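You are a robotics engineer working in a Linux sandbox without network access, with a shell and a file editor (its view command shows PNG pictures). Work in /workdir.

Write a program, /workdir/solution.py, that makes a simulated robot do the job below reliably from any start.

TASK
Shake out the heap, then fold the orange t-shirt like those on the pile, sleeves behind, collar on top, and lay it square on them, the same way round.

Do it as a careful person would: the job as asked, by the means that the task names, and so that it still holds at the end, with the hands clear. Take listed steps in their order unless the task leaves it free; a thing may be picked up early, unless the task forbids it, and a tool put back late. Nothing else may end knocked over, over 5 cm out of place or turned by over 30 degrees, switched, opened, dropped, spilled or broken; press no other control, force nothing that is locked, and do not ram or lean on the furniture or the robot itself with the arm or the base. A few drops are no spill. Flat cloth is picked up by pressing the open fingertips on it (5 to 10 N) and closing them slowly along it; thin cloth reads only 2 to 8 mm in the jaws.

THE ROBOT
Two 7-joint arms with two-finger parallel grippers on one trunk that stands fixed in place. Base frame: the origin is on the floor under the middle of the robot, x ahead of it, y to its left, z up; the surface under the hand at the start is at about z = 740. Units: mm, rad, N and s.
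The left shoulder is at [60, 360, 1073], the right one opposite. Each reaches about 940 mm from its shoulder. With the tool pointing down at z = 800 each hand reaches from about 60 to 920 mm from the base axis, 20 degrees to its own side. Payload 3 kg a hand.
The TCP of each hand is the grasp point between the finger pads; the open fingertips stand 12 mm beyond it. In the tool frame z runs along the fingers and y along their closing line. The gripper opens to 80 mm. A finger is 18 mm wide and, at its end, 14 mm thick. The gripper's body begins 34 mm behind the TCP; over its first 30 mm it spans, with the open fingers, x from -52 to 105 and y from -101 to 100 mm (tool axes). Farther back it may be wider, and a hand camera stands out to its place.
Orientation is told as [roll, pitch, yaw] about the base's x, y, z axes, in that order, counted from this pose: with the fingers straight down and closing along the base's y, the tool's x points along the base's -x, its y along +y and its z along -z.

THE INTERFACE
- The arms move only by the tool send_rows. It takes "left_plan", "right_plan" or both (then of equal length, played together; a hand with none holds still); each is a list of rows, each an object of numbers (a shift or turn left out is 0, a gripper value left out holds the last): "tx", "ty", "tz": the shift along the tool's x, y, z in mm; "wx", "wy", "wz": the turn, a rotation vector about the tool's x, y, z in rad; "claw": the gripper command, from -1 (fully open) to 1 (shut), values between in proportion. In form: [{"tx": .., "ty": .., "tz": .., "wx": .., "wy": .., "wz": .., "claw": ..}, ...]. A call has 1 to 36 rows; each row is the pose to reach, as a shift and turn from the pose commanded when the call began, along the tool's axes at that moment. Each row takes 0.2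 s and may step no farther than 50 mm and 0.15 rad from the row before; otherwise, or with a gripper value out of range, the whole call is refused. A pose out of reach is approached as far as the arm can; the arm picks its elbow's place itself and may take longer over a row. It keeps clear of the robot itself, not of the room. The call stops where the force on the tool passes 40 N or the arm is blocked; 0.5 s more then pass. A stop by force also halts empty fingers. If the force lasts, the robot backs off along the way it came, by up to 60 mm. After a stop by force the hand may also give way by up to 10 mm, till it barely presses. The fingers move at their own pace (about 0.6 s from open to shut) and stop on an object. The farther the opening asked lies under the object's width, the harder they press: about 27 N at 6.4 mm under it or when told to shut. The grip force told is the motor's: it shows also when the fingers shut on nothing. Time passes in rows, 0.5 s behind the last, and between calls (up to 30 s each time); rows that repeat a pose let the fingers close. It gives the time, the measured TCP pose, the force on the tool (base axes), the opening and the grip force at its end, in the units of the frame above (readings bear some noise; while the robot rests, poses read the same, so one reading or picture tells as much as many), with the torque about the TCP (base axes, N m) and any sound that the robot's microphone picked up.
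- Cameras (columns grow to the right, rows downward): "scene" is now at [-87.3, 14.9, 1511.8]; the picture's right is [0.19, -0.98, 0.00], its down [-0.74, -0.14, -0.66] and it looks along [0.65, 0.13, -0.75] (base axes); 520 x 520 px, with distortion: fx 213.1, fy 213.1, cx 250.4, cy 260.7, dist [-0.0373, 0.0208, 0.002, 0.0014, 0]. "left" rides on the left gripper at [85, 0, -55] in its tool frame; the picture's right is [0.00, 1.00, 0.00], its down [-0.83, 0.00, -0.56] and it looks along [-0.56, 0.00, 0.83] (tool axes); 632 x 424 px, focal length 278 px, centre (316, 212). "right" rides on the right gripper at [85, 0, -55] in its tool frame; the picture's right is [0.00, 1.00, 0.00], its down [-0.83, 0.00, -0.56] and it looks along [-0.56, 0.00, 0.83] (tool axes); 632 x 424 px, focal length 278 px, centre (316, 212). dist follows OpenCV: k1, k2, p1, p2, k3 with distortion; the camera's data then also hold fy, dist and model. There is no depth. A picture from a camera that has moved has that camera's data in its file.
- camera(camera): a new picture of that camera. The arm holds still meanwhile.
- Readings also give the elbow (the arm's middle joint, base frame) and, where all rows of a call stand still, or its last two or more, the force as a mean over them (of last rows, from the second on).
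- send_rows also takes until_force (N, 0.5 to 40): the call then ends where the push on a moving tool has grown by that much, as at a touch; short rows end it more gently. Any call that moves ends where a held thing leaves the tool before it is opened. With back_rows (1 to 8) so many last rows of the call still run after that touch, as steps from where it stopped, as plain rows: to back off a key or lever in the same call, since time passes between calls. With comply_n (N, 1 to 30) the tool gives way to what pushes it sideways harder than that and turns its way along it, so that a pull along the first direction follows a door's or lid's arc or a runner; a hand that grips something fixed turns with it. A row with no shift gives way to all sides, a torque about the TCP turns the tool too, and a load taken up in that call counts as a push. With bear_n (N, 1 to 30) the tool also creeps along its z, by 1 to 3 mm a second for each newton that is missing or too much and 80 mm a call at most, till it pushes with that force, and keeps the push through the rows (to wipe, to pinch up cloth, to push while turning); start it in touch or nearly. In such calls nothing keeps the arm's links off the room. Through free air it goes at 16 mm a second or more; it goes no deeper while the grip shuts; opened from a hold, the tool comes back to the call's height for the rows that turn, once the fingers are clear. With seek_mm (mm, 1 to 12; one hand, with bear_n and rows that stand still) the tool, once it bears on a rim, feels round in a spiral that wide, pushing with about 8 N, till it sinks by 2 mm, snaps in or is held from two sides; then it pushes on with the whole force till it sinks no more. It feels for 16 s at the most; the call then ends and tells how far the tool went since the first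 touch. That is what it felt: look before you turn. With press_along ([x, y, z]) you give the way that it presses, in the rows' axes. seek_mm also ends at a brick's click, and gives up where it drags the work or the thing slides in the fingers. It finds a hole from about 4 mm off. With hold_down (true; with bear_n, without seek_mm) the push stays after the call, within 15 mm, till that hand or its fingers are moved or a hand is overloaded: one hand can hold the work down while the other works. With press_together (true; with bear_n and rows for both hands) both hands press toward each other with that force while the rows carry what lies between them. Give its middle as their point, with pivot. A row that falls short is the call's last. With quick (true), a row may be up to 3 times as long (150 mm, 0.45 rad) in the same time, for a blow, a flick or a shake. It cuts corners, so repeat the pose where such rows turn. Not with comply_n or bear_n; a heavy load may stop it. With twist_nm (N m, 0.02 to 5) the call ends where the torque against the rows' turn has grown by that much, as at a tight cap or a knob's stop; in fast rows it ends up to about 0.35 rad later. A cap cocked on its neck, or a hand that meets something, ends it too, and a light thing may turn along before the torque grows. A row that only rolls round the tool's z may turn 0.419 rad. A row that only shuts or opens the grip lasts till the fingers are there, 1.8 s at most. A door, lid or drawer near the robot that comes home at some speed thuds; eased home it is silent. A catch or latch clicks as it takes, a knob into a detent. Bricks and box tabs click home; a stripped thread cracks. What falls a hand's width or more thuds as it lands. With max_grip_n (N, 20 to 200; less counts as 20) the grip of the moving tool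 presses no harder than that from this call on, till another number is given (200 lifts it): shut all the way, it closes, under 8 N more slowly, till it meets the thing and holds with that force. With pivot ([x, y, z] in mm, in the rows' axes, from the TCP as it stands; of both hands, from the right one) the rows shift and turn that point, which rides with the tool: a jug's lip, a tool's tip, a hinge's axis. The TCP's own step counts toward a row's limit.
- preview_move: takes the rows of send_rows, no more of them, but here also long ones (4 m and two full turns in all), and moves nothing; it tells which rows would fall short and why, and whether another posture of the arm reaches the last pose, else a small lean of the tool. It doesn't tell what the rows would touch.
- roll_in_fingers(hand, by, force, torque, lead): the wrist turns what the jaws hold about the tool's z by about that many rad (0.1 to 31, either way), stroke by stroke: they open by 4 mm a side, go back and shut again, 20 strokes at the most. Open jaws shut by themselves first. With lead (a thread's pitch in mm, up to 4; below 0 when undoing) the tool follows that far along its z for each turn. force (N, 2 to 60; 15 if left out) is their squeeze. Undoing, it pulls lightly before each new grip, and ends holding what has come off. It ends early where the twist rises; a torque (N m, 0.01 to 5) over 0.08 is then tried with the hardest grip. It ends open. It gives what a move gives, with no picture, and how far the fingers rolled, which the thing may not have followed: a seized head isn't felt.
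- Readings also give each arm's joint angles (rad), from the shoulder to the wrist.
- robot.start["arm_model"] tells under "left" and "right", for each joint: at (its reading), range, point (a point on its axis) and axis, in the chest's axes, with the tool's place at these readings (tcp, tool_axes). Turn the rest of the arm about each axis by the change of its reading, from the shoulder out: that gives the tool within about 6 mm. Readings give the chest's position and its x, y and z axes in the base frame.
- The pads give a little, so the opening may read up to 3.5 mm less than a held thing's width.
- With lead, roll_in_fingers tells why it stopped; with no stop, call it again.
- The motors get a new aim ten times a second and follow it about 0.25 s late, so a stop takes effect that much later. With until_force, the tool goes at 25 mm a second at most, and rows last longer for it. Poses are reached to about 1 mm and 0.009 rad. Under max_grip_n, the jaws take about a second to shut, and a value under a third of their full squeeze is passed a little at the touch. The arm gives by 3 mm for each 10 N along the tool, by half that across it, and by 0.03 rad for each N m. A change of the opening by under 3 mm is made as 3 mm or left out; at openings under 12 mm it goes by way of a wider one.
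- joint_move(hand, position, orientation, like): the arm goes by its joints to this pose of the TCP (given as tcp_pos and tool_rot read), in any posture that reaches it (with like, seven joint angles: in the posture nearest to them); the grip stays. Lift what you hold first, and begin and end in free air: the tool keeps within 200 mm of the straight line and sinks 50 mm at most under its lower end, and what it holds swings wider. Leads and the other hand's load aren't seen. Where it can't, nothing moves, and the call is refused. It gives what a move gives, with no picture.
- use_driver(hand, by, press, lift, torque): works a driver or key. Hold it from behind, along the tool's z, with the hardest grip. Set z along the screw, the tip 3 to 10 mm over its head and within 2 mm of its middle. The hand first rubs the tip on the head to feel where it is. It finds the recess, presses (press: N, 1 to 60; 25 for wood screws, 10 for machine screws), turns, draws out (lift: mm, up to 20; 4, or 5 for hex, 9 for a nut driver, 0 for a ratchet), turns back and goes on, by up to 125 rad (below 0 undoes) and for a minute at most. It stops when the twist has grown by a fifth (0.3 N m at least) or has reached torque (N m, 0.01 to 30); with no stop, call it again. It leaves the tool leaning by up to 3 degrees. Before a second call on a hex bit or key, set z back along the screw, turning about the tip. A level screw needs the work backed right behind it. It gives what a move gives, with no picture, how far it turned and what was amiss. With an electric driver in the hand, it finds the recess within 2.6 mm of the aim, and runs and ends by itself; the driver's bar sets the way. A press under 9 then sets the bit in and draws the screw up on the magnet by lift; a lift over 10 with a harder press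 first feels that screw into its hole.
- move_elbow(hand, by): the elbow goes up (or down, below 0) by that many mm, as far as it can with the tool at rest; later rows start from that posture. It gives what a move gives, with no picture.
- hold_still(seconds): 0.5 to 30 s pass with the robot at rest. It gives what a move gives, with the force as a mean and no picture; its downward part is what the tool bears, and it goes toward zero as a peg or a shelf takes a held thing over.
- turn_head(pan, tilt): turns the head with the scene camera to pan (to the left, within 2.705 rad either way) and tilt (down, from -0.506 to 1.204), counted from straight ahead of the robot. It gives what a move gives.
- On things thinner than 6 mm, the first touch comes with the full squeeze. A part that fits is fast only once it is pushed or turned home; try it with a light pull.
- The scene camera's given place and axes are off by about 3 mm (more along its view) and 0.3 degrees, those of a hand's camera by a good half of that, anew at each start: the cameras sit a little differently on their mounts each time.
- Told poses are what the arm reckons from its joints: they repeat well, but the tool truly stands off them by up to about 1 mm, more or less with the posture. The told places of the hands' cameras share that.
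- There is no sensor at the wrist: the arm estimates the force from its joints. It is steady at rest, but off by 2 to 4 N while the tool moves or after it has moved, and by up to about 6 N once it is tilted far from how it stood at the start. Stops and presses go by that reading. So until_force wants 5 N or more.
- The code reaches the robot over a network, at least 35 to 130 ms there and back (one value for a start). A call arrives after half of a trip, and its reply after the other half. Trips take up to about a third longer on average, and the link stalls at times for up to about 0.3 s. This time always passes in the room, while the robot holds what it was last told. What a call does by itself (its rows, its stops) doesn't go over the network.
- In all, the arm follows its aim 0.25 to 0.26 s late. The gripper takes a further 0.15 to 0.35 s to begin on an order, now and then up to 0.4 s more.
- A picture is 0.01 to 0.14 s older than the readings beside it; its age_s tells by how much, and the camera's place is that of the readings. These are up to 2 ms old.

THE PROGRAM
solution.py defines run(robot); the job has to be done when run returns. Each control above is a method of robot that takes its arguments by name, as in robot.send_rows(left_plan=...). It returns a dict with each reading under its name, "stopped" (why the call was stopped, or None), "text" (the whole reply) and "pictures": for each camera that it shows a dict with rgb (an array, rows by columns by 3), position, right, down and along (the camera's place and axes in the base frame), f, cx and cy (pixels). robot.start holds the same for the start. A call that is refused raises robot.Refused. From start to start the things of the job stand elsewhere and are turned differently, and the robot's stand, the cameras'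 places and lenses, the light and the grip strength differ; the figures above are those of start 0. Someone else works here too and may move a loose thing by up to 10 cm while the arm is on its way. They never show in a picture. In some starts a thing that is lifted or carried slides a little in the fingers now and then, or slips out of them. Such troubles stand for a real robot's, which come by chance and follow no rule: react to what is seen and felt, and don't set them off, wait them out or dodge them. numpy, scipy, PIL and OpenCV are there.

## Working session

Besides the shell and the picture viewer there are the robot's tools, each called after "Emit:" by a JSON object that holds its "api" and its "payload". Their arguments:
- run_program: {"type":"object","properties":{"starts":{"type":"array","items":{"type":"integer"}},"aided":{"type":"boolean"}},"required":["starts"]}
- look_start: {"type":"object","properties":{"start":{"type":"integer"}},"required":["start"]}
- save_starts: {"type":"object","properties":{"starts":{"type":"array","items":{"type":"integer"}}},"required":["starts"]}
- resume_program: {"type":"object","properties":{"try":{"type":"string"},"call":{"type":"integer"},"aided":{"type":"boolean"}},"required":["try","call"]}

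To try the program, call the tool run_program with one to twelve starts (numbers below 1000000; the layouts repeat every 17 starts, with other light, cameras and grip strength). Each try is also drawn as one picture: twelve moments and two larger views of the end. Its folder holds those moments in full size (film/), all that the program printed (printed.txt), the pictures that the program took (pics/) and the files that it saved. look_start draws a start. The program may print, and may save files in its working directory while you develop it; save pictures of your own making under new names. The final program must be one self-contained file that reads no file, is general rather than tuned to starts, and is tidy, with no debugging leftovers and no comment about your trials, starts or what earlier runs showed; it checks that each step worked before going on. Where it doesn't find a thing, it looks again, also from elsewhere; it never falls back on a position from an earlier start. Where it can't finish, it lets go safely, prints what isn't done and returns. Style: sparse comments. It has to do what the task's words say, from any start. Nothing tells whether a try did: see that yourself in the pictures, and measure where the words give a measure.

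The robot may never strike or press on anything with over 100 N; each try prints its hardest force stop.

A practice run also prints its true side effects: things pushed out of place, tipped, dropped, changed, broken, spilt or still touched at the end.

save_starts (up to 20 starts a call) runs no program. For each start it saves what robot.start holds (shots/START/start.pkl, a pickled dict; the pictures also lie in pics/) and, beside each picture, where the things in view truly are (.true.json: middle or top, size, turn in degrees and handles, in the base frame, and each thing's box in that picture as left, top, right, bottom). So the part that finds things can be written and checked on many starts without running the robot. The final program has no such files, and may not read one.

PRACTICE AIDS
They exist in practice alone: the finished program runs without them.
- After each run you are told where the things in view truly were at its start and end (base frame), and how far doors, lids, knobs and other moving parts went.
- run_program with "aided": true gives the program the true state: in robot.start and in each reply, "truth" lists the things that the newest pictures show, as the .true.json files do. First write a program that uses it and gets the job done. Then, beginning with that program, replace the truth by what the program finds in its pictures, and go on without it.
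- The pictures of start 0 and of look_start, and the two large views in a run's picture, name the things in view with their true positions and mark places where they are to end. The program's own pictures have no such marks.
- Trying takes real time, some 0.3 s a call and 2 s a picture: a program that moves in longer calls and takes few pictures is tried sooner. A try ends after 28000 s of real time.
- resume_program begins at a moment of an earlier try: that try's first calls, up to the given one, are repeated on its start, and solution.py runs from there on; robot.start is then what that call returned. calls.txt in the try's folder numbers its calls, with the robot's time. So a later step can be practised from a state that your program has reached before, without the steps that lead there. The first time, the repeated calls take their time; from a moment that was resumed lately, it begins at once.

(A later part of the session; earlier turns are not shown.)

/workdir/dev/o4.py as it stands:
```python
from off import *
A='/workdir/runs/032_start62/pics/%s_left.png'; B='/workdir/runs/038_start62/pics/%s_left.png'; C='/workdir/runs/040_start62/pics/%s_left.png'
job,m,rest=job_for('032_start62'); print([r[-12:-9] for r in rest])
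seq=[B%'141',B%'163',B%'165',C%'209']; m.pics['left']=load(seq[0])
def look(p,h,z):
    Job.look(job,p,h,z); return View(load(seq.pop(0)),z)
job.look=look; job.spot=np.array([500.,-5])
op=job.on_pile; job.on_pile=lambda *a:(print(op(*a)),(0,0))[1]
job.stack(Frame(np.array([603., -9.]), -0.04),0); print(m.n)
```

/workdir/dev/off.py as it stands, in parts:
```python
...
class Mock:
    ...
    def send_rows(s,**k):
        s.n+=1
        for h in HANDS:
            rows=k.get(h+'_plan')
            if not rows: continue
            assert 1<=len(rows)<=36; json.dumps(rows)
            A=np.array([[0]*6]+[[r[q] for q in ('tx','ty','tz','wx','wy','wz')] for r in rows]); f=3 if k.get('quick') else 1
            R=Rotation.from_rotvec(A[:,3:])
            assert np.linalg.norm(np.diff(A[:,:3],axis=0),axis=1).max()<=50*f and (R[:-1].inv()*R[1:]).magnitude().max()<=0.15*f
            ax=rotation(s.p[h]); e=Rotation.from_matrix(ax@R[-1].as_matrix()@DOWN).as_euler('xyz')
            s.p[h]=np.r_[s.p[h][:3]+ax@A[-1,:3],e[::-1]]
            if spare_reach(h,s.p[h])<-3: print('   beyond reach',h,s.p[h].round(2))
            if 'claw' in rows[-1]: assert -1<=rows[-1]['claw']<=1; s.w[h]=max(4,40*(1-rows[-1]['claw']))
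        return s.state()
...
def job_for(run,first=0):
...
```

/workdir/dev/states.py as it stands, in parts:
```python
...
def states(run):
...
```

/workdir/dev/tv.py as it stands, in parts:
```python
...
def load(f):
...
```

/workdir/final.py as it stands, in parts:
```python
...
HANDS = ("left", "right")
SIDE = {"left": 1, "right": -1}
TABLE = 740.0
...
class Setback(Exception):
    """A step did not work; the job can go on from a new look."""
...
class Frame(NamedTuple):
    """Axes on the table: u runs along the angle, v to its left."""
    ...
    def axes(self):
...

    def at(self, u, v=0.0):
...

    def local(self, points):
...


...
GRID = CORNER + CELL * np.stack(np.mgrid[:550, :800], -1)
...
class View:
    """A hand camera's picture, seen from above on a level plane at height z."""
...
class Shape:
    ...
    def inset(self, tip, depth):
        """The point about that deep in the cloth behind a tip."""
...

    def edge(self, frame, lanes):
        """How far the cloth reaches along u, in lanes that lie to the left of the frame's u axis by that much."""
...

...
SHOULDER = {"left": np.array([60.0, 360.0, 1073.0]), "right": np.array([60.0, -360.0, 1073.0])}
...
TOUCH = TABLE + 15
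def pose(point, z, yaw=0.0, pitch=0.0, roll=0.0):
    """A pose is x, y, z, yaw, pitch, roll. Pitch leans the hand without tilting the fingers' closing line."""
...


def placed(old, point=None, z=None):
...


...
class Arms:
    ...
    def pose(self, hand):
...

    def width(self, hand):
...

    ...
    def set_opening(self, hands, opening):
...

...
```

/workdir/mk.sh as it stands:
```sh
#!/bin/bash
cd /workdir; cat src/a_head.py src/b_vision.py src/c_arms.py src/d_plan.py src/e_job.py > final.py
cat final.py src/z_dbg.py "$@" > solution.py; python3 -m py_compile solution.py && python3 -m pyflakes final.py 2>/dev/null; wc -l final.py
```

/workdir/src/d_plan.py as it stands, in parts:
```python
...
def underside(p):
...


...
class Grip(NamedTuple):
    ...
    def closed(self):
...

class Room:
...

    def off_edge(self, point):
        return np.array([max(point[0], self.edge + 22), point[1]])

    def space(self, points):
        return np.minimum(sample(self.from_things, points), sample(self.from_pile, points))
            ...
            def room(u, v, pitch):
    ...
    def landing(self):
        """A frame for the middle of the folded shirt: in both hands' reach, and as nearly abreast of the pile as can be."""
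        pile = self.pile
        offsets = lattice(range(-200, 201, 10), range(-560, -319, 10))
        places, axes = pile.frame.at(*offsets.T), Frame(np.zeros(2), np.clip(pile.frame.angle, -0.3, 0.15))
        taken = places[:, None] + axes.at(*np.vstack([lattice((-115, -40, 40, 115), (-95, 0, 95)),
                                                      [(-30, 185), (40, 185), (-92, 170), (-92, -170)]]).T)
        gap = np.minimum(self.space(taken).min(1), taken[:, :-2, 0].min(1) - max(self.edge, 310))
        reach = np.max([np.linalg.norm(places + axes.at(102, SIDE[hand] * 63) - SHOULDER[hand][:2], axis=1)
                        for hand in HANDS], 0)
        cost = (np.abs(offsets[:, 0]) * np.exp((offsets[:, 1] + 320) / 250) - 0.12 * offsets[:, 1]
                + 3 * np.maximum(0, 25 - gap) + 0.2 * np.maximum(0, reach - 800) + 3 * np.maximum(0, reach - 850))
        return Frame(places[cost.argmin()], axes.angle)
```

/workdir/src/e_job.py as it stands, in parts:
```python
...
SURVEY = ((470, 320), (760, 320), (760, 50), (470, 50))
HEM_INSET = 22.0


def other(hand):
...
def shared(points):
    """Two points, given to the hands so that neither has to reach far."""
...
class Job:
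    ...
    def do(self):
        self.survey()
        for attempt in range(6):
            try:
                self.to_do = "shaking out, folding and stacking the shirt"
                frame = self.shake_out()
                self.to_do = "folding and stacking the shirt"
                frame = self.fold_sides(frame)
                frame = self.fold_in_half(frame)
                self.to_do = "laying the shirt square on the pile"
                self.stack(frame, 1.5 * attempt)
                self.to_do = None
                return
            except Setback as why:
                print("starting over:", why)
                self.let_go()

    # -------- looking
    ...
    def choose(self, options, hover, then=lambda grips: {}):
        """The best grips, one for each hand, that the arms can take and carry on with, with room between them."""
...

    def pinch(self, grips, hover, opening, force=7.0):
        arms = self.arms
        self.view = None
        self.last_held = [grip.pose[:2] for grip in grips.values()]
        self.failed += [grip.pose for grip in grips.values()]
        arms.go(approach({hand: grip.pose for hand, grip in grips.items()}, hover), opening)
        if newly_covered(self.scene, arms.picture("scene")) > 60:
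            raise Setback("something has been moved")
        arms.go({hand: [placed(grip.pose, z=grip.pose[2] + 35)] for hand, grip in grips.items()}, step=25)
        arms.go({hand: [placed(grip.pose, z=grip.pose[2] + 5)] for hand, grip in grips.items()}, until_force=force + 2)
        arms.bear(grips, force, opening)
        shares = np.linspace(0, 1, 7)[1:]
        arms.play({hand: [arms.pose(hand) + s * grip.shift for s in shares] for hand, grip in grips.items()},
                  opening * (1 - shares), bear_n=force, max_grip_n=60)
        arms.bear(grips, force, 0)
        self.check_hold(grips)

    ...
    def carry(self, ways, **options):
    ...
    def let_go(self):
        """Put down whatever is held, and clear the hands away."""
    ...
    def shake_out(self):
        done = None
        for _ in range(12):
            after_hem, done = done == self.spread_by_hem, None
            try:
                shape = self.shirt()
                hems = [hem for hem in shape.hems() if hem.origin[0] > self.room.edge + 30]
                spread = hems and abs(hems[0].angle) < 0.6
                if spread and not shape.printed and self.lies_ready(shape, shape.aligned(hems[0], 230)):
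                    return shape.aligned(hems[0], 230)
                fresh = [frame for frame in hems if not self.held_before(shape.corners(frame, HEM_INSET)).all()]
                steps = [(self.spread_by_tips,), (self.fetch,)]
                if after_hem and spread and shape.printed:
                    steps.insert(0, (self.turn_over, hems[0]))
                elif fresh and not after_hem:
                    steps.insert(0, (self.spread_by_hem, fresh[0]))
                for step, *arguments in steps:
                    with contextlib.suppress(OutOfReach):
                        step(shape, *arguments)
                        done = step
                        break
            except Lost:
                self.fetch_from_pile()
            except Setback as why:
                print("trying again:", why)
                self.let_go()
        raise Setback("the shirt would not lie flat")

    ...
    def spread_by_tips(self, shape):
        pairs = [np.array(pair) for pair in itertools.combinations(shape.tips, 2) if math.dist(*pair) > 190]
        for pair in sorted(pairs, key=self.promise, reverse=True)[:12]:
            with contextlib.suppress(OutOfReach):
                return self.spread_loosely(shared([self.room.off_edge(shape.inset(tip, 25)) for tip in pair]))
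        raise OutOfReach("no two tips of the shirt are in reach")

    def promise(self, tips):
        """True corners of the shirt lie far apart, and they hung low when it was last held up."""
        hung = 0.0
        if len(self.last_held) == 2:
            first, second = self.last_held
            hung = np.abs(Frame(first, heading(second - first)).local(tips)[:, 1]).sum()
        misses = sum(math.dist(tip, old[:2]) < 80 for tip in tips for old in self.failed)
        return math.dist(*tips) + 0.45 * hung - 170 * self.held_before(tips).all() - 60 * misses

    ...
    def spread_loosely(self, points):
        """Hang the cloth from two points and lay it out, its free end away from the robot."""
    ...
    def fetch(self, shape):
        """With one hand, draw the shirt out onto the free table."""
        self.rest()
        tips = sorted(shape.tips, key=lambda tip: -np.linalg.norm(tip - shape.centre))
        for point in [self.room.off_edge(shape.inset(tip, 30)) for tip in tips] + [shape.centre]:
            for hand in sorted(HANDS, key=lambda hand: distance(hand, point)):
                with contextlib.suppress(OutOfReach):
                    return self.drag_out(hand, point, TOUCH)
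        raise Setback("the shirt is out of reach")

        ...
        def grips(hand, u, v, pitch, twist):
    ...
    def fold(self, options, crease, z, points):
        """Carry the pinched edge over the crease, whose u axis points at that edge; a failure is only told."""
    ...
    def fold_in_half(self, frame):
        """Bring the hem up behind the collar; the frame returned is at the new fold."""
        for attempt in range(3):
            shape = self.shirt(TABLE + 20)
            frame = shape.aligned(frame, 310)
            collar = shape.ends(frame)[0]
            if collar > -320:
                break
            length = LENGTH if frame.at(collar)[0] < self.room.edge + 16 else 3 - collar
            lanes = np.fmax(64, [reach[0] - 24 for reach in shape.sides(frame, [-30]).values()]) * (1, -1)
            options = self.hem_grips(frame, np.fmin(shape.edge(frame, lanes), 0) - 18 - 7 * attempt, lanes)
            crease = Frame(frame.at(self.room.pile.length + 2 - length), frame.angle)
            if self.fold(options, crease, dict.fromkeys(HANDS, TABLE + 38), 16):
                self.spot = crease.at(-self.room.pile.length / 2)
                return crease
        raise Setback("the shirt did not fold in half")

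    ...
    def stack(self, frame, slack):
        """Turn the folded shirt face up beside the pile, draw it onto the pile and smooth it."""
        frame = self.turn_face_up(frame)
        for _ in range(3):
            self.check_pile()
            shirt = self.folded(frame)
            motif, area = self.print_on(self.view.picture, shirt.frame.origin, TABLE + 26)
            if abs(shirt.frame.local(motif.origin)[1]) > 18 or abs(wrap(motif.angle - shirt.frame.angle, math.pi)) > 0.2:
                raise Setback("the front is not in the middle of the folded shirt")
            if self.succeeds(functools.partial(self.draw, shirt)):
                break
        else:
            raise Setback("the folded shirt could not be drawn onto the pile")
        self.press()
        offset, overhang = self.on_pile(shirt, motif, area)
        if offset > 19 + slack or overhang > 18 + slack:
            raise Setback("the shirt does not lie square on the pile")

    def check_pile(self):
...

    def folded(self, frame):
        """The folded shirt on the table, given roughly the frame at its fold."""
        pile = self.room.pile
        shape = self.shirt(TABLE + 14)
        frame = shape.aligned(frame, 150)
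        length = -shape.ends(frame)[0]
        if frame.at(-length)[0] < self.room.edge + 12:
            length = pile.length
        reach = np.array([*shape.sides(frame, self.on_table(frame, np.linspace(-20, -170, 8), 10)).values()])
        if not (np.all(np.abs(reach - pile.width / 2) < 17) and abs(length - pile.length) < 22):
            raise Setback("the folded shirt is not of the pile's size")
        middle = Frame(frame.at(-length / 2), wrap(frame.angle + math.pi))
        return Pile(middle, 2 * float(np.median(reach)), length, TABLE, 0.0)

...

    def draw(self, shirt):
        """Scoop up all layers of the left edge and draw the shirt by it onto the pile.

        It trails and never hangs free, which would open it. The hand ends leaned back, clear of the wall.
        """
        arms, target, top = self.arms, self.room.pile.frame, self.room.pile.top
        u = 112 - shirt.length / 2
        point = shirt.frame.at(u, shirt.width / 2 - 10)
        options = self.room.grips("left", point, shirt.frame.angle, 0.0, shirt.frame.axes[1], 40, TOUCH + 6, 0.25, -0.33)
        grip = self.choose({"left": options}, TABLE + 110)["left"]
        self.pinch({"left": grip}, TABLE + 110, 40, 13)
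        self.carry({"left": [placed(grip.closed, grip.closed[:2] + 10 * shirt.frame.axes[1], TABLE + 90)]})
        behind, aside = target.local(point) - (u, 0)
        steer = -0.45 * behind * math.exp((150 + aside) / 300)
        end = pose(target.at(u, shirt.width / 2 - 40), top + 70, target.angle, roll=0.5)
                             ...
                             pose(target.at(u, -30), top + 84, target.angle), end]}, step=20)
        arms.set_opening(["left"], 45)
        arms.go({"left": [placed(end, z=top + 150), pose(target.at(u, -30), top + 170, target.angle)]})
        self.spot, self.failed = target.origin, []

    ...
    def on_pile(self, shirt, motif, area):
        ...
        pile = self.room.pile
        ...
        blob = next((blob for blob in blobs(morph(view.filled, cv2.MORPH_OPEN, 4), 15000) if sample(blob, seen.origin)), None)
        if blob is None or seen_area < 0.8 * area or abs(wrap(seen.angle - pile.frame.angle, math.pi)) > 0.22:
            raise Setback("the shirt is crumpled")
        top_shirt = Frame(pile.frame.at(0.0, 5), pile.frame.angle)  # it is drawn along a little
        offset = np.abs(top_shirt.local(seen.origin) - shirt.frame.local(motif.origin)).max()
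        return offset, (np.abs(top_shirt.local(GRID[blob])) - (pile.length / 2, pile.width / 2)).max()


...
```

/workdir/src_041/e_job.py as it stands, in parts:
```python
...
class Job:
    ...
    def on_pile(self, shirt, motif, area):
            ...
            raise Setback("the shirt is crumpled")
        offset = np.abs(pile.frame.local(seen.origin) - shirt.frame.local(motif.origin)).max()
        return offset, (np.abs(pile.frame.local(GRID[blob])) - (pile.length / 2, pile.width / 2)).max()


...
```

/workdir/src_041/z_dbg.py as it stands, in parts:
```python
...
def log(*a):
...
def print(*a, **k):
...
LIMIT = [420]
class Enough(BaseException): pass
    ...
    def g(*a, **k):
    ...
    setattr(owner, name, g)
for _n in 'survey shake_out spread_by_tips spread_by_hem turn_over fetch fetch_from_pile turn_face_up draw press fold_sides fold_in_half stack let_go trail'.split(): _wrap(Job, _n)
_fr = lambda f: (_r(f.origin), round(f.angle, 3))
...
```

```bash
cd /workdir; python3 - <<'E'
import re,glob,numpy as np
for run in sorted(glob.glob('runs/04[12]_*')):
    step=''; out=[]
    for l in open(run+'/log.txt'):
        if l.startswith('>>'): step=l.split()[1]
        m=re.search(r'^(\d+) (\w+) .*l:\[(-?\d+), (-?\d+), (\d+)\] y(\S+).*?Ey(-?\d+) q(\S+)',l)
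        if m:
            d=np.hypot(int(m[3])-60,int(m[4])-360)
            if d<400 and int(m[5])<1100: out.append(f"{m[1]}:{step[-4:]} {m[3]},{m[4]},{m[5]} d{d:.0f} E{m[7]} q{m[8]}")
    if out: print(run[5:],' | '.join(out[:9]))
E
cd dev; cat o3.py; python3 o3.py
```

```text
041_start175 26:tips 437,346,795 d377 E367 q0.1 | 27:tips 437,346,796 d377 E367 q0.1 | 28:tips 438,346,858 d378 E355 q0.2 | 29:tips 438,345,940 d378 E343 q0.2 | 82:ides 418,365,940 d358 E422 q-0.5 | 98:half 390,220,778 d358 E346 q0.7 | 99:half 390,220,777 d358 E346 q0.7 | 100:half 360,221,850 d331 E309 q0.8 | 101:half 361,221,941 d332 E281 q0.7
041_start181 24:tips 415,191,795 d393 E305 q0.1 | 25:tips 415,191,795 d393 E305 q0.1 | 26:tips 416,191,857 d394 E324 q0.2 | 27:tips 416,190,940 d395 E346 q0.2
041_start183 80:ides 404,182,940 d387 E373 q-0.0
042_start171 16:tips 441,278,889 d390 E352 q-0.1 | 18:tips 439,279,790 d388 E324 q-0.0 | 19:tips 440,279,760 d389 E318 q-0.0 | 20:tips 440,279,758 d389 E318 q-0.0 | 21:tips 440,278,757 d389 E317 q-0.0 | 22:tips 441,278,757 d390 E317 q-0.0 | 26:tips 380,251,796 d338 E318 q-0.0 | 27:tips 380,251,796 d338 E318 q-0.0 | 28:tips 380,251,858 d338 E349 q-0.0
042_start172 27:rail 400,395,1060 d342 E307 q0.2 | 28:rail 400,396,1060 d342 E307 q0.2 | 29:rail 400,395,1060 d342 E307 q0.2 | 30:rail 401,395,1060 d343 E308 q0.2 | 31:rail 400,395,1060 d342 E307 q0.2
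042_start177 9:rvey 457,333,1060 d398 E364 q-0.1 | 141:draw 440,392,856 d381 E349 q-0.2 | 142:draw 439,392,855 d380 E349 q-0.2 | 144:ress 422,275,818 d372 E331 q-0.1 | 145:ress 423,275,802 d373 E325 q-0.1 | 146:ress 403,331,814 d344 E347 q-0.1 | 147:ress 404,330,800 d345 E341 q-0.1 | 148:ress 386,386,814 d327 E363 q-0.3 | 149:ress 387,386,804 d328 E358 q-0.2
042_start182 26:tips 379,181,795 d366 E308 q0.2 | 27:tips 379,181,795 d366 E308 q0.2 | 28:tips 378,182,858 d364 E323 q0.3 | 29:tips 379,182,940 d365 E346 q0.3
from off import *
import re
done={}
for d in sorted(glob.glob('/workdir/runs/03[23]_*')):
    n=int(d.split('start')[1]); L=n%17
    if L in done: continue
    done[L]=d.split('/')[-1]
for L in sorted(done):
    job,m,_=job_for(done[L]); r=job.room
    t=time.time(); h=r.layout(); t1=time.time()-t; l=r.landing()
    print(L,done[L],'edge',r.edge,'wall',round(r.wall),'pile',r.pile.frame.origin.round(),round(r.pile.frame.angle,2),'hem',h.origin,h.angle,'collar-edge',round(h.origin[0]-422-r.edge),'| landing',l.origin.round(),round(l.angle,2),r.pile.frame.local(l.origin).round(),round(t1,1))
0 032_start51 edge 344.0 wall 590 pile [547. 415.] -0.39 hem [791.   5.] 0.0 collar-edge 25 | landing [509.  85.] -0.3 [  90. -320.] 0.1
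1 032_start52 edge 256.0 wall 642 pile [545. 479.] -0.32 hem [727.  80.] 0.0 collar-edge 49 | landing [472. 166.] -0.3 [  30. -320.] 0.1
2 032_start53 edge 442.0 wall 534 pile [711. 284.] 0.02 hem [819. -10.] 0.0 collar-edge -45 | landing [717. -36.] 0.02 [  -0. -320.] 0.1
3 032_start54 edge 342.0 wall 538 pile [640. 295.] -0.35 hem [814. -40.] 0.0 collar-edge 50 | landing [531.  -6.] -0.3 [  -0. -320.] 0.1
4 032_start55 edge 498.0 wall 588 pile [784. 362.] 0.24 hem [835.  20.] 0.0 collar-edge -85 | landing [748. -48.] 0.15 [-130. -390.] 0.1
5 032_start56 edge 396.0 wall 916 pile [580. 596.] 0.35 hem [763. 100.] 0.0 collar-edge -55 | landing [701.  65.] 0.15 [ -70. -540.] 0.1
6 032_start57 edge 498.0 wall 582 pile [666. 430.] -0.02 hem [835.  20.] -0.1 collar-edge -85 | landing [661. 110.] -0.02 [   0. -320.] 0.1
7 032_start58 edge 252.0 wall 540 pile [449. 347.] 0.29 hem [712. -80.] 0.0 collar-edge 38 | landing [542.  41.] 0.15 [  -0. -320.] 0.1
8 032_start59 edge 444.0 wall 582 pile [732. 330.] 0.27 hem [801.  15.] 0.0 collar-edge -65 | landing [750. -38.] 0.15 [ -80. -360.] 0.1
9 032_start60 edge 494.0 wall 580 pile [804. 460.] 0.09 hem [831.  40.] 0.0 collar-edge -85 | landing [748. -27.] 0.09 [-100. -480.] 0.1
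10 032_start61 edge 394.0 wall 534 pile [707. 341.] 0.28 hem [826. -25.] 0.0 collar-edge 10 | landing [753. -41.] 0.15 [ -60. -380.] 0.1
11 032_start62 edge 346.0 wall 578 pile [613. 395.] 0.2 hem [793.   0.] 0.0 collar-edge 25 | landing [677.  82.] 0.15 [  -0. -320.] 0.1
12 033_start63 edge 342.0 wall 596 pile [612. 333.] -0.11 hem [794. -20.] 0.0 collar-edge 30 | landing [578.  15.] -0.11 [  -0. -320.] 0.1
13 033_start64 edge 344.0 wall 532 pile [557. 270.] 0.32 hem [756. -30.] 0.1 collar-edge -10 | landing [658. -34.] 0.15 [  -0. -320.] 0.1
14 033_start65 edge 392.0 wall 640 pile [665. 510.] 0.01 hem [784.  90.] 0.0 collar-edge -30 | landing [669. 160.] 0.01 [   0. -350.] 0.1
15 033_start66 edge 494.0 wall 592 pile [800. 331.] -0.3 hem [831.   5.] 0.0 collar-edge -85 | landing [707.  25.] -0.3 [   0. -320.] 0.1
16 033_start67 edge 348.0 wall 538 pile [650. 347.] -0.57 hem [800. -20.] 0.0 collar-edge 30 | landing [511.  55.] -0.3 [  40. -320.] 0.1
```

```bash
cd /workdir; python3 - <<'E'
def sub(f,a,b):
    s=open(f).read(); assert s.count(a)==1,(f,a,s.count(a)); open(f,'w').write(s.replace(a,b))
J='src/e_job.py'; P='src/d_plan.py'
sub(P,'''        cost = (np.abs(offsets[:, 0]) * np.exp((offsets[:, 1] + 320) / 250) - 0.12 * offsets[:, 1]
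                + 3 * np.maximum(0, 25 - gap) + 0.2 * np.maximum(0, reach - 800) + 3 * np.maximum(0, reach - 850))
''','''        cramp = 415 - np.linalg.norm(places + axes.at(-92, 63) - SHOULDER["left"][:2], axis=1)
        cost = (np.abs(offsets[:, 0]) * np.exp((offsets[:, 1] + 320) / 250) - 0.12 * offsets[:, 1]
                + 3 * np.maximum(0, [25 - gap, reach - 850, cramp]).sum(0) + 0.2 * np.maximum(0, reach - 800))
''')
sub(J,'''                elif fresh and not after_hem:
                    steps.insert(0, (self.spread_by_hem, fresh[0]))
''','''                elif after_hem:
                    steps.insert(0, (self.spread_by_shoulders,))
                elif fresh:
                    steps.insert(0, (self.spread_by_hem, fresh[0]))
''')
sub(J,'''                return self.spread_loosely(shared([self.room.off_edge(shape.inset(tip, 25)) for tip in pair]))
''','''                return self.spread_loosely(shared(self.behind(shape, pair)))
''')
sub(J,'''    def promise(self, tips):''','''    def spread_by_shoulders(self, shape):
        tips = [max(shape.tips, key=lambda tip: SIDE[hand] * tip[1] - 0.45 * tip[0]) for hand in HANDS]
        self.spread_loosely(shared(self.behind(shape, tips)))

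    def behind(self, shape, tips):
        """Points to pinch: a little inside the tips, and clear of the table's edge."""
        return [np.maximum(shape.inset(tip, 25), (self.room.edge + 22, -np.inf)) for tip in tips]

    def promise(self, tips):''')
sub(J,"for point in [self.room.off_edge(shape.inset(tip, 30)) for tip in tips] + [shape.centre]:","for point in self.behind(shape, tips) + [shape.centre]:")
sub(P,'''    def off_edge(self, point):
        return np.array([max(point[0], self.edge + 22), point[1]])

''','')
sub(J,'''        for attempt in range(6):
            try:
                self.to_do = "shaking''','''        for attempt in range(8):
            if self.arms.now["clock"] > PATIENCE:
                break
            try:
                self.to_do = "shaking''')
sub(J,'''                print("starting over:", why)
                self.let_go()
''','''                print("setback:", why)
                with contextlib.suppress(Setback):
                    self.let_go()
''')
sub(J,'''HEM_INSET = 22.0
''','''HEM_INSET = 22.0
PATIENCE = 1300.0  # seconds after which the job is not begun anew
''')
sub(J,'''        for _ in range(3):
            self.check_pile()
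            shirt = self.folded(frame)
''','''        for attempt in range(3):
            self.check_pile()
            shirt = self.folded(frame, attempt)
''')
sub(J,"functools.partial(self.draw, shirt)","functools.partial(self.draw, shirt, attempt)")
sub(J,'''    def folded(self, frame):
        """The folded shirt on the table, given roughly the frame at its fold."""''','''    def folded(self, frame, pinches):
        """The folded shirt on the table, given roughly the frame at its fold; failed pinches leave dents in it."""''')
sub(J,"np.abs(reach - pile.width / 2) < 17)","np.abs(reach - pile.width / 2) < 18 + 8 * pinches)")
sub(J,'''            shirt = self.folded(frame)
            frame = Frame(shirt''','''            shirt = self.folded(frame, attempt)
            frame = Frame(shirt''')
s=open(J).read()
a=s.index("    def draw(self, shirt):"); b=s.index("        arms.set_opening([\"left\"], 45)")
s=s[:a]+'''    def draw(self, shirt, attempt):
        """Scoop up all layers of the left edge and draw the shirt by it onto the pile.

        It trails and never hangs free, which would open it. The hand ends leaned back, clear of the wall.
        """
        arms, target, top = self.arms, self.room.pile.frame, self.room.pile.top
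        opening, outward = 42 + 6 * attempt, shirt.frame.axes[1]
        point = shirt.frame.at(0.0, shirt.width / 2 + 10 - opening / 2)
        options = self.room.grips("left", point, shirt.frame.angle, 0.0, outward, opening, TOUCH + 6, 0.25, -0.33)
        grip = self.choose({"left": options}, TABLE + 110)["left"]
        self.pinch({"left": grip}, TABLE + 110, opening, 13, 10)
        self.carry({"left": [placed(grip.closed, grip.closed[:2] + 10 * outward, TABLE + 80)]})
        if arms.width("left") < 5.6 - 0.8 * attempt:
            self.carry({"left": [placed(grip.pose, z=TOUCH + 16)]}, step=20)
            raise Setback("not all layers are in the fingers")
        behind, aside = target.local(point)
        steer = -0.45 * behind * math.exp((150 + aside) / 300)
        end = pose(target.at(0.0, shirt.width / 2 - 45), top + 70, target.angle, roll=0.5)
        end[1] -= max(0.0, underside(end)[:, 1].max() - self.room.wall - 8)
        self.carry({"left": [pose(target.at(steer, -160), top + 84, target.angle, roll=-0.1),
                             pose(target.at(0.0, -30), top + 84, target.angle), end]}, step=20)
'''+s[b:]
open(J,'w').write(s)
sub(J,"pose(target.at(u, -30), top + 170","pose(target.at(0.0, -30), top + 170")
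sub(J,"def pinch(self, grips, hover, opening, force=7.0):","def pinch(self, grips, hover, opening, force=7.0, rows=6):")
sub(J,"shares = np.linspace(0, 1, 7)[1:]","shares = np.arange(1, rows + 1) / rows")
sub(J,"seen_area < 0.8 * area","seen_area < 0.7 * area")
sub(J,'''        top_shirt = Frame(pile.frame.at(0.0, 5), pile.frame.angle)  # it is drawn along a little
        offset = np.abs(top_shirt.local(seen.origin) - shirt.frame.local(motif.origin)).max()
        return offset, (np.abs(top_shirt.local(GRID[blob])) - (pile.length / 2, pile.width / 2)).max()
''','''        offset = np.abs(pile.frame.local(seen.origin) - shirt.frame.local(motif.origin)).max()
        return offset, (np.abs(pile.frame.local(GRID[blob])) - (pile.length / 2, pile.width / 2)).max()
''')
sub('src/z_dbg.py',"spread_by_tips spread_by_hem","spread_by_tips spread_by_shoulders spread_by_hem")
E
./mk.sh dev/one.py; cd dev; python3 o4.py | tail -2; python3 o3.py | cut -d'|' -f2 | tr '\n' ' '; sed -n '/def pinch/,/def check_hold/p' ../src/e_job.py; python3 - <<'E'
from off import *
import states as S
for run,k in (('042_start184',2),('042_start172',6),('042_start184',6)):
    job,m,_=job_for(run); st=S.states('../runs/'+run)[k]; m.pics['left']=load(st['f'])
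    job.view=View(load(st['f']),TABLE+4); job.scene=m.pics['scene']
    ch=job.choose; job.choose=lambda *a:(g:=ch(*a),print({h:x.pose.round(2) for h,x in g.items()}))[0]
    job.spread_by_shoulders(job.shirt()); print(st['f'],st['own'],m.n)
E
```

```text
1262 final.py
['014', '036', '060', '080', '099', '119', '121', '134', '139', '147', '149', '152', '154', '156', '175', '177', '197', '218', '238']
trying again: not all layers are in the fingers
 landing [509.  85.] -0.3 [  90. -320.] 0.2  landing [472.  39.] -0.3 [  70. -440.] 0.2  landing [717. -36.] 0.02 [  -0. -320.] 0.2  landing [531.  -6.] -0.3 [  -0. -320.] 0.2  landing [748. -48.] 0.15 [-130. -390.] 0.2  landing [701.  65.] 0.15 [ -70. -540.] 0.2  landing [661. 110.] -0.02 [   0. -320.] 0.2  landing [542.  41.] 0.15 [  -0. -320.] 0.1  landing [750. -38.] 0.15 [ -80. -360.] 0.2  landing [748. -27.] 0.09 [-100. -480.] 0.2  landing [753. -41.] 0.15 [ -60. -380.] 0.2  landing [677.  82.] 0.15 [  -0. -320.] 0.2  landing [578.  15.] -0.11 [  -0. -320.] 0.2  landing [658. -34.] 0.15 [  -0. -320.] 0.1  landing [669. 160.] 0.01 [   0. -350.] 0.1  landing [707.  25.] -0.3 [   0. -320.] 0.1  landing [511.  55.] -0.3 [  40. -320.] 0.1     def pinch(self, grips, hover, opening, force=7.0, rows=6):
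        arms = self.arms
        self.view = None
        self.last_held = [grip.pose[:2] for grip in grips.values()]
        self.failed += [grip.pose for grip in grips.values()]
        arms.go(approach({hand: grip.pose for hand, grip in grips.items()}, hover), opening)
        if newly_covered(self.scene, arms.picture("scene")) > 60:
            raise Setback("something has been moved")
        arms.go({hand: [placed(grip.pose, z=grip.pose[2] + 35)] for hand, grip in grips.items()}, step=25)
        arms.go({hand: [placed(grip.pose, z=grip.pose[2] + 5)] for hand, grip in grips.items()}, until_force=force + 2)
        arms.bear(grips, force, opening)
        shares = np.arange(1, rows + 1) / rows
        arms.play({hand: [arms.pose(hand) + s * grip.shift for s in shares] for hand, grip in grips.items()},
                  opening * (1 - shares), bear_n=force, max_grip_n=60)
        arms.bear(grips, force, 0)
        self.check_hold(grips)

    def check_hold(self, hands):
{'left': array([496.91, 161.98, 755.  ,  -1.5 ,   0.  ,   0.  ]), 'right': array([ 519.49, -163.8 ,  755.  ,    1.64,    0.  ,    0.  ])}
../runs/042_start184/pics/062_left.png ([[840, 176, 748], [820, -140, 742], [543, -173, 746], [495, 140, 756]], [426, 21, 743], 0.87) 14
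{'left': array([466.  ,  88.57, 755.  ,  -1.37,   0.  ,   0.  ]), 'right': array([ 514.3 , -149.22,  755.  ,    1.77,    0.  ,    0.  ])}
../runs/042_start172/pics/211_left.png ([[822, 77, 742], [818, -102, 743], [501, -158, 743], [453, 59, 748]], [428, 31, 780], 0.69) 14
{'left': array([504.99, 276.67, 755.  ,  -1.69,   0.  ,   0.  ]), 'right': array([464.59, -70.4 , 755.  ,   1.45,   0.  ,   0.  ])}
../runs/042_start184/pics/162_left.png ([[732, 230, 742], [773, -79, 745], [454, -80, 745], [563, 260, 741]], [423, 175, 742], 0.83) 14Traceback (most recent call last):
  File "/workdir/dev/o4.py", line 9, in <module>
    job.stack(Frame(np.array([603., -9.]), -0.04),0); print(m.n)
    ~~~~~~~~~^^^^^^^^^^^^^^^^^^^^^^^^^^^^^^^^^^^^^^^
  File "<string>", line 1142, in stack
  File "<string>", line 1163, in folded
  File "<string>", line 754, in shirt
  File "<string>", line 764, in view_of_shirt
  File "/workdir/dev/o4.py", line 6, in look
    Job.look(job,p,h,z); return View(load(seq.pop(0)),z)
                                          ~~~~~~~^^^
IndexError: pop from empty list
```

```bash
cd /workdir; sed -i 's/max(4,40/max(7,40/' dev/off.py; cat > dev/cap.py <<'E'

LIMIT[0] = 640
E
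./mk.sh dev/cap.py; cd dev; python3 o4.py | tail -2
```

```text
1262 final.py
(np.float64(8.135280050723233), np.float64(12.637476860418872))
41
```

Emit:
{"api": "run_program", "payload": {"starts": [204,205,206,207,208,209,211,213,214,217,218,220], "aided": true}}

```text
start 204: the program ran to its end; ended at 644 s after 342 calls; force stops 0; side effects: tee is still touched; picture: runs/043_start204/film.png
truly, at the start (base frame, mm): orange t-shirt middle [534.0, 140.0, 772.0], its own corners (two of the hem, then the upper outer ends) [[456.0, 155.0, 741.0], [529.0, 145.0, 741.0], [558.0, 33.0, 741.0], [499.0, 228.0, 741.0]], the middle of its top edge [610.0, 98.0, 745.0], 21% lying open; folded orange t-shirt middle [547.0, 414.0, 771.0], turned -113.0 degrees; folded orange t-shirt middle [541.0, 411.0, 750.0], turned -116.0 degrees; honey jar middle [411.0, -295.0, 777.0], turned 0.0 degrees; jam jar middle [411.0, -371.0, 777.0], turned 0.0 degrees
truly, at the end (base frame, mm): orange t-shirt middle [586.0, 15.0, 745.0], its own corners (two of the hem, then the upper outer ends) [[773.0, -140.0, 758.0], [770.0, 132.0, 746.0], [510.0, 187.0, 742.0], [465.0, -149.0, 767.0]], the middle of its top edge [393.0, 23.0, 742.0], 85% lying open; folded orange t-shirt middle [541.0, 411.0, 750.0], turned -116.0 degrees; folded orange t-shirt middle [547.0, 414.0, 771.0], turned -113.0 degrees; tea towel middle [1030.0, 406.0, 761.0], its own corners [[891.0, 390.0, 741.0], [985.0, 355.0, 741.0], [1144.0, 484.0, 742.0], [1061.0, 353.0, 763.0]], 19% lying open
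setback: the folded shirt is not of the pile's size
dev: time is up

start 205: the program ran to its end; ended at 640 s after 354 calls; force stops 0; side effects: tee is still touched; picture: runs/043_start205/film.png
truly, at the start (base frame, mm): orange t-shirt middle [482.0, 195.0, 772.0], its own corners (two of the hem, then the upper outer ends) [[403.0, 201.0, 741.0], [476.0, 199.0, 741.0], [518.0, 90.0, 741.0], [439.0, 279.0, 741.0]], the middle of its top edge [562.0, 161.0, 745.0], 21% lying open; folded orange t-shirt middle [546.0, 477.0, 771.0], turned -108.0 degrees; folded orange t-shirt middle [542.0, 471.0, 750.0], turned -111.0 degrees; honey jar middle [311.0, -245.0, 777.0], turned 0.0 degrees
truly, at the end (base frame, mm): orange t-shirt middle [522.0, 80.0, 747.0], its own corners (two of the hem, then the upper outer ends) [[714.0, 109.0, 753.0], [710.0, 43.0, 759.0], [412.0, 39.0, 759.0], [423.0, 138.0, 751.0]], the middle of its top edge [325.0, 76.0, 742.0], 53% lying open; folded orange t-shirt middle [542.0, 471.0, 750.0], turned -111.0 degrees; folded orange t-shirt middle [546.0, 477.0, 771.0], turned -108.0 degrees; tea towel middle [930.0, 456.0, 761.0], its own corners [[791.0, 440.0, 741.0], [885.0, 405.0, 741.0], [1044.0, 534.0, 742.0], [961.0, 403.0, 763.0]], 19% lying open; leaflet middle [834.0, -385.0, 873.0], turned -90.0 degrees
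setback: the front of the folded shirt does not show
dev: time is up

start 206: the program ran to its end; ended at 641 s after 362 calls; force stops 0; side effects: tee is still touched; picture: runs/043_start206/film.png
truly, at the start (base frame, mm): orange t-shirt middle [673.0, 88.0, 772.0], its own corners (two of the hem, then the upper outer ends) [[595.0, 75.0, 741.0], [666.0, 91.0, 741.0], [733.0, -4.0, 741.0], [610.0, 159.0, 741.0]], the middle of its top edge [759.0, 75.0, 745.0], 20% lying open; honey jar middle [511.0, -345.0, 777.0], turned 0.0 degrees; folded orange t-shirt middle [716.0, 283.0, 771.0], turned -90.0 degrees; folded orange t-shirt middle [715.0, 273.0, 750.0], turned -93.0 degrees; jam jar middle [511.0, -421.0, 777.0], turned 0.0 degrees; pillar candle middle [511.0, -497.0, 781.0], turned 0.0 degrees
truly, at the end (base frame, mm): orange t-shirt middle [619.0, -52.0, 748.0], its own corners (two of the hem, then the upper outer ends) [[835.0, 24.0, 761.0], [822.0, -170.0, 742.0], [496.0, -207.0, 741.0], [510.0, 63.0, 768.0]], the middle of its top edge [448.0, -50.0, 742.0], 67% lying open; honey jar middle [511.0, -345.0, 777.0], turned 0.0 degrees; jam jar middle [511.0, -421.0, 777.0], turned 0.0 degrees; folded orange t-shirt middle [715.0, 274.0, 750.0], turned -93.0 degrees; folded orange t-shirt middle [717.0, 287.0, 771.0], turned -91.0 degrees; pillar candle middle [511.0, -497.0, 781.0], turned 0.0 degrees; tea tin middle [511.0, -573.0, 780.0], turned 0.0 degrees; gift crate middle [710.0, -535.0, 763.0], turned -90.0 degrees; cinnamon tin middle [511.0, -649.0, 782.0], turned 0.0 degrees; tea towel middle [1129.0, 356.0, 761.0], its own corners [[991.0, 340.0, 741.0], [1085.0, 305.0, 741.0], [1244.0, 434.0, 742.0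], [1161.0, 303.0, 763.0]], 19% lying open
setback: the shirt does not lie square on the pile
setback: a side did not fold straight
dev: time is up

start 207: the program ran to its end; ended at 279 s after 168 calls; force stops 1, the hardest at 40 N; side effects: none; picture: runs/043_start207/film.png
truly, at the start (base frame, mm): orange t-shirt middle [514.0, 79.0, 772.0], its own corners (two of the hem, then the upper outer ends) [[436.0, 67.0, 741.0], [507.0, 82.0, 741.0], [573.0, -14.0, 741.0], [452.0, 151.0, 741.0]], the middle of its top edge [600.0, 65.0, 745.0], 21% lying open; folded orange t-shirt middle [644.0, 292.0, 771.0], turned -111.0 degrees; folded orange t-shirt middle [639.0, 288.0, 750.0], turned -113.0 degrees; honey jar middle [411.0, -345.0, 777.0], turned 0.0 degrees; jam jar middle [411.0, -421.0, 777.0], turned 0.0 degrees
truly, at the end (base frame, mm): orange t-shirt middle [636.0, 303.0, 794.0], its own corners (two of the hem, then the upper outer ends) [[731.0, 325.0, 785.0], [683.0, 193.0, 786.0], [650.0, 217.0, 797.0], [659.0, 357.0, 794.0]], the middle of its top edge [744.0, 260.0, 783.0], 28% lying open; honey jar middle [411.0, -345.0, 777.0], turned 0.0 degrees; jam jar middle [411.0, -421.0, 777.0], turned 0.0 degrees; folded orange t-shirt middle [644.0, 292.0, 771.0], turned -111.0 degrees; pillar candle middle [411.0, -497.0, 781.0], turned 0.0 degrees; folded orange t-shirt middle [639.0, 288.0, 750.0], turned -113.0 degrees; tea tin middle [411.0, -573.0, 780.0], turned 0.0 degrees; gift crate middle [610.0, -535.0, 763.0], turned -90.0 degrees; cinnamon tin middle [411.0, -649.0, 782.0], turned 0.0 degrees
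done

start 208: the program ran to its end; ended at 641 s after 331 calls; force stops 0; side effects: tee is still touched; picture: runs/043_start208/film.png
truly, at the start (base frame, mm): orange t-shirt middle [702.0, 152.0, 772.0], its own corners (two of the hem, then the upper outer ends) [[624.0, 138.0, 741.0], [695.0, 155.0, 741.0], [764.0, 61.0, 741.0], [637.0, 222.0, 741.0]], the middle of its top edge [788.0, 141.0, 745.0], 21% lying open; honey jar middle [561.0, -295.0, 777.0], turned 0.0 degrees; jam jar middle [561.0, -371.0, 777.0], turned 0.0 degrees; folded orange t-shirt middle [784.0, 360.0, 771.0], turned -77.0 degrees; folded orange t-shirt middle [786.0, 358.0, 750.0], turned -80.0 degrees; pillar candle middle [561.0, -447.0, 781.0], turned 0.0 degrees
truly, at the end (base frame, mm): orange t-shirt middle [623.0, 15.0, 1045.0], its own corners (two of the hem, then the upper outer ends) [[607.0, 189.0, 1247.0], [608.0, -134.0, 1232.0], [661.0, -154.0, 932.0], [671.0, 180.0, 912.0]], the middle of its top edge [656.0, 8.0, 852.0], 19% lying open
setback: the shirt does not lie square on the pile
dev: time is up

start 209: the program ran to its end; ended at 644 s after 331 calls; force stops 1, the hardest at 40 N; side effects: gf honey was pushed out of place; tee is still touched; picture: runs/043_start209/film.png
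truly, at the start (base frame, mm): orange t-shirt middle [598.0, 320.0, 772.0], its own corners (two of the hem, then the upper outer ends) [[519.0, 329.0, 741.0], [591.0, 324.0, 741.0], [629.0, 214.0, 741.0], [556.0, 405.0, 741.0]], the middle of its top edge [676.0, 283.0, 745.0], 20% lying open; folded orange t-shirt middle [581.0, 595.0, 771.0], turned -71.0 degrees; honey jar middle [461.0, -95.0, 777.0], turned 0.0 degrees; folded orange t-shirt middle [583.0, 590.0, 750.0], turned -73.0 degrees; jam jar middle [461.0, -171.0, 777.0], turned 0.0 degrees; pillar candle middle [461.0, -247.0, 781.0], turned 0.0 degrees
truly, at the end (base frame, mm): orange t-shirt middle [541.0, 171.0, 743.0], its own corners (two of the hem, then the upper outer ends) [[736.0, 4.0, 742.0], [745.0, 320.0, 760.0], [426.0, 396.0, 749.0], [417.0, -48.0, 750.0]], the middle of its top edge [381.0, 179.0, 688.0], 87% lying open; folded orange t-shirt middle [583.0, 590.0, 750.0], turned -73.0 degrees; gift crate middle [660.0, -285.0, 763.0], turned -90.0 degrees; folded orange t-shirt middle [581.0, 595.0, 771.0], turned -71.0 degrees; jam jar middle [461.0, -171.0, 777.0], turned 0.0 degrees; honey jar middle [402.0, -89.0, 777.0], turned -2.0 degrees; leaflet middle [984.0, -235.0, 873.0], turned -90.0 degrees; pillar candle middle [461.0, -247.0, 781.0], turned 0.0 degrees; tea tin middle [461.0, -323.0, 780.0], turned 0.0 degrees
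trying again: no cloth in the right hand
setback: a side did not fold straight
trying again: stopped in row 4 (right hand): the force on the tool passed its limit at 40 N (the readings are from after the stop); the commanded pose is now the measured one
dev: time is up

start 211: the program ran to its end; ended at 282 s after 169 calls; force stops 1, the hardest at 40 N; side effects: none; picture: runs/043_start211/film.png
truly, at the start (base frame, mm): orange t-shirt middle [475.0, 85.0, 772.0], its own corners (two of the hem, then the upper outer ends) [[397.0, 98.0, 741.0], [469.0, 90.0, 741.0], [502.0, -22.0, 741.0], [438.0, 172.0, 741.0]], the middle of its top edge [552.0, 45.0, 745.0], 20% lying open; folded orange t-shirt middle [452.0, 345.0, 771.0], turned -74.0 degrees; folded orange t-shirt middle [454.0, 341.0, 750.0], turned -76.0 degrees; honey jar middle [311.0, -345.0, 777.0], turned 0.0 degrees; jam jar middle [311.0, -421.0, 777.0], turned 0.0 degrees; gift crate middle [510.0, -535.0, 763.0], turned -90.0 degrees; pillar candle middle [311.0, -497.0, 781.0], turned 0.0 degrees
truly, at the end (base frame, mm): orange t-shirt middle [439.0, 345.0, 793.0], its own corners (two of the hem, then the upper outer ends) [[505.0, 426.0, 783.0], [541.0, 297.0, 786.0], [475.0, 279.0, 796.0], [454.0, 430.0, 799.0]], the middle of its top edge [547.0, 385.0, 783.0], 29% lying open; folded orange t-shirt middle [452.0, 345.0, 771.0], turned -74.0 degrees; folded orange t-shirt middle [454.0, 341.0, 750.0], turned -76.0 degrees; honey jar middle [311.0, -345.0, 777.0], turned 0.0 degrees; jam jar middle [311.0, -421.0, 777.0], turned 0.0 degrees; pillar candle middle [311.0, -497.0, 781.0], turned 0.0 degrees; gift crate middle [510.0, -535.0, 763.0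], turned -90.0 degrees; tea tin middle [311.0, -573.0, 780.0], turned 0.0 degrees; cinnamon tin middle [311.0, -649.0, 782.0], turned 0.0 degrees
done

start 213: the program ran to its end; ended at 312 s after 167 calls; force stops 0; side effects: none; picture: runs/043_start213/film.png
truly, at the start (base frame, mm): orange t-shirt middle [750.0, 128.0, 772.0], its own corners (two of the hem, then the upper outer ends) [[676.0, 157.0, 741.0], [745.0, 134.0, 741.0], [753.0, 18.0, 741.0], [732.0, 221.0, 741.0]], the middle of its top edge [816.0, 72.0, 745.0], 20% lying open; honey jar middle [561.0, -295.0, 777.0], turned 0.0 degrees; jam jar middle [561.0, -371.0, 777.0], turned 0.0 degrees; pillar candle middle [561.0, -447.0, 781.0], turned 0.0 degrees; folded orange t-shirt middle [807.0, 462.0, 771.0], turned -85.0 degrees; folded orange t-shirt middle [809.0, 456.0, 750.0], turned -88.0 degrees
truly, at the end (base frame, mm): orange t-shirt middle [794.0, 461.0, 793.0], its own corners (two of the hem, then the upper outer ends) [[866.0, 545.0, 784.0], [880.0, 405.0, 785.0], [833.0, 405.0, 795.0], [835.0, 511.0, 792.0]], the middle of its top edge [911.0, 463.0, 783.0], 30% lying open; jam jar middle [561.0, -371.0, 777.0], turned 0.0 degrees; honey jar middle [561.0, -295.0, 777.0], turned 0.0 degrees; pillar candle middle [561.0, -447.0, 781.0], turned 0.0 degrees; tea tin middle [561.0, -523.0, 780.0], turned 0.0 degrees; cinnamon tin middle [561.0, -599.0, 782.0], turned 0.0 degrees
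done

start 214: the program ran to its end; ended at 640 s after 377 calls; force stops 1, the hardest at 40 N; side effects: none; picture: runs/043_start214/film.png
truly, at the start (base frame, mm): orange t-shirt middle [657.0, 37.0, 772.0], its own corners (two of the hem, then the upper outer ends) [[578.0, 48.0, 741.0], [651.0, 42.0, 741.0], [687.0, -69.0, 741.0], [617.0, 123.0, 741.0]], the middle of its top edge [735.0, 0.0, 745.0], 21% lying open; honey jar middle [461.0, -345.0, 777.0], turned 0.0 degrees; folded orange t-shirt middle [712.0, 342.0, 771.0], turned -75.0 degrees; jam jar middle [461.0, -421.0, 777.0], turned 0.0 degrees; folded orange t-shirt middle [714.0, 340.0, 750.0], turned -78.0 degrees; pillar candle middle [461.0, -497.0, 781.0], turned 0.0 degrees
truly, at the end (base frame, mm): orange t-shirt middle [634.0, -26.0, 751.0], its own corners (two of the hem, then the upper outer ends) [[804.0, -82.0, 747.0], [848.0, 42.0, 742.0], [566.0, 3.0, 741.0], [495.0, -88.0, 761.0]], the middle of its top edge [479.0, -62.0, 742.0], 67% lying open; leaflet middle [984.0, -485.0, 873.0], turned -90.0 degrees; folded orange t-shirt middle [714.0, 340.0, 750.0], turned -78.0 degrees; folded orange t-shirt middle [712.0, 342.0, 771.0], turned -75.0 degrees; honey jar middle [461.0, -345.0, 777.0], turned 0.0 degrees
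trying again: not all layers are in the fingers
setback: the shirt does not lie square on the pile
dev: time is up

start 217: the program ran to its end; ended at 296 s after 172 calls; force stops 0; side effects: none; picture: runs/043_start217/film.png
truly, at the start (base frame, mm): orange t-shirt middle [636.0, 65.0, 772.0], its own corners (two of the hem, then the upper outer ends) [[557.0, 59.0, 741.0], [629.0, 69.0, 741.0], [688.0, -32.0, 741.0], [579.0, 141.0, 741.0]], the middle of its top edge [720.0, 45.0, 745.0], 21% lying open; honey jar middle [411.0, -345.0, 777.0], turned 0.0 degrees; folded orange t-shirt middle [561.0, 269.0, 771.0], turned -72.0 degrees; folded orange t-shirt middle [563.0, 265.0, 750.0], turned -75.0 degrees; jam jar middle [411.0, -421.0, 777.0], turned 0.0 degrees
truly, at the end (base frame, mm): orange t-shirt middle [549.0, 275.0, 793.0], its own corners (two of the hem, then the upper outer ends) [[610.0, 364.0, 786.0], [664.0, 234.0, 791.0], [592.0, 227.0, 793.0], [547.0, 348.0, 793.0]], the middle of its top edge [654.0, 308.0, 783.0], 29% lying open; folded orange t-shirt middle [561.0, 269.0, 771.0], turned -72.0 degrees; honey jar middle [411.0, -345.0, 777.0], turned 0.0 degrees; jam jar middle [411.0, -421.0, 777.0], turned 0.0 degrees; folded orange t-shirt middle [563.0, 265.0, 750.0], turned -75.0 degrees; pillar candle middle [411.0, -497.0, 781.0], turned 0.0 degrees; tea tin middle [411.0, -573.0, 780.0], turned 0.0 degrees; gift crate middle [610.0, -535.0, 763.0], turned -90.0 degrees; cinnamon tin middle [411.0, -649.0, 782.0], turned 0.0 degrees
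done

start 218: the program ran to its end; ended at 643 s after 341 calls; force stops 0; side effects: none; picture: runs/043_start218/film.png
truly, at the start (base frame, mm): orange t-shirt middle [635.0, 208.0, 772.0], its own corners (two of the hem, then the upper outer ends) [[558.0, 226.0, 741.0], [630.0, 214.0, 741.0], [656.0, 100.0, 741.0], [604.0, 297.0, 741.0]], the middle of its top edge [710.0, 163.0, 745.0], 21% lying open; folded orange t-shirt middle [669.0, 507.0, 771.0], turned -90.0 degrees; honey jar middle [461.0, -245.0, 777.0], turned 0.0 degrees; folded orange t-shirt middle [668.0, 498.0, 750.0], turned -92.0 degrees; jam jar middle [461.0, -321.0, 777.0], turned 0.0 degrees; pillar candle middle [461.0, -397.0, 781.0], turned 0.0 degrees; gift crate middle [660.0, -435.0, 763.0], turned -90.0 degrees
truly, at the end (base frame, mm): orange t-shirt middle [562.0, 123.0, 745.0], its own corners (two of the hem, then the upper outer ends) [[449.0, -125.0, 742.0], [725.0, -58.0, 753.0], [745.0, 282.0, 748.0], [581.0, 168.0, 745.0]], the middle of its top edge [489.0, 313.0, 742.0], 78% lying open; jam jar middle [461.0, -321.0, 777.0], turned 0.0 degrees; pillar candle middle [461.0, -397.0, 781.0], turned 0.0 degrees; honey jar middle [461.0, -245.0, 777.0], turned 0.0 degrees; tea tin middle [461.0, -473.0, 780.0], turned 0.0 degrees; cinnamon tin middle [461.0, -549.0, 782.0], turned 0.0 degrees; gift crate middle [660.0, -435.0, 763.0], turned -90.0 degrees
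setback: the shirt does not lie square on the pile
dev: time is up

start 220: the program ran to its end; ended at 288 s after 167 calls; force stops 0; side effects: none; picture: runs/043_start220/film.png
truly, at the start (base frame, mm): orange t-shirt middle [530.0, 96.0, 772.0], its own corners (two of the hem, then the upper outer ends) [[454.0, 119.0, 741.0], [525.0, 101.0, 741.0], [542.0, -14.0, 741.0], [506.0, 187.0, 741.0]], the middle of its top edge [601.0, 45.0, 745.0], 21% lying open; folded orange t-shirt middle [649.0, 344.0, 771.0], turned -122.0 degrees; honey jar middle [411.0, -345.0, 777.0], turned 0.0 degrees; folded orange t-shirt middle [642.0, 341.0, 750.0], turned -125.0 degrees; jam jar middle [411.0, -421.0, 777.0], turned 0.0 degrees; pillar candle middle [411.0, -497.0, 781.0], turned 0.0 degrees
truly, at the end (base frame, mm): orange t-shirt middle [653.0, 363.0, 794.0], its own corners (two of the hem, then the upper outer ends) [[756.0, 366.0, 785.0], [693.0, 261.0, 784.0], [624.0, 294.0, 794.0], [686.0, 408.0, 797.0]], the middle of its top edge [749.0, 296.0, 783.0], 28% lying open; honey jar middle [411.0, -345.0, 777.0], turned 0.0 degrees; jam jar middle [411.0, -421.0, 777.0], turned 0.0 degrees; folded orange t-shirt middle [650.0, 344.0, 771.0], turned -122.0 degrees; pillar candle middle [411.0, -497.0, 781.0], turned 0.0 degrees; folded orange t-shirt middle [642.0, 342.0, 750.0], turned -125.0 degrees; tea tin middle [411.0, -573.0, 780.0], turned 0.0 degrees; gift crate middle [610.0, -535.0, 763.0], turned -90.0 degrees; cinnamon tin middle [411.0, -649.0, 782.0], turned 0.0 degrees
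done
```

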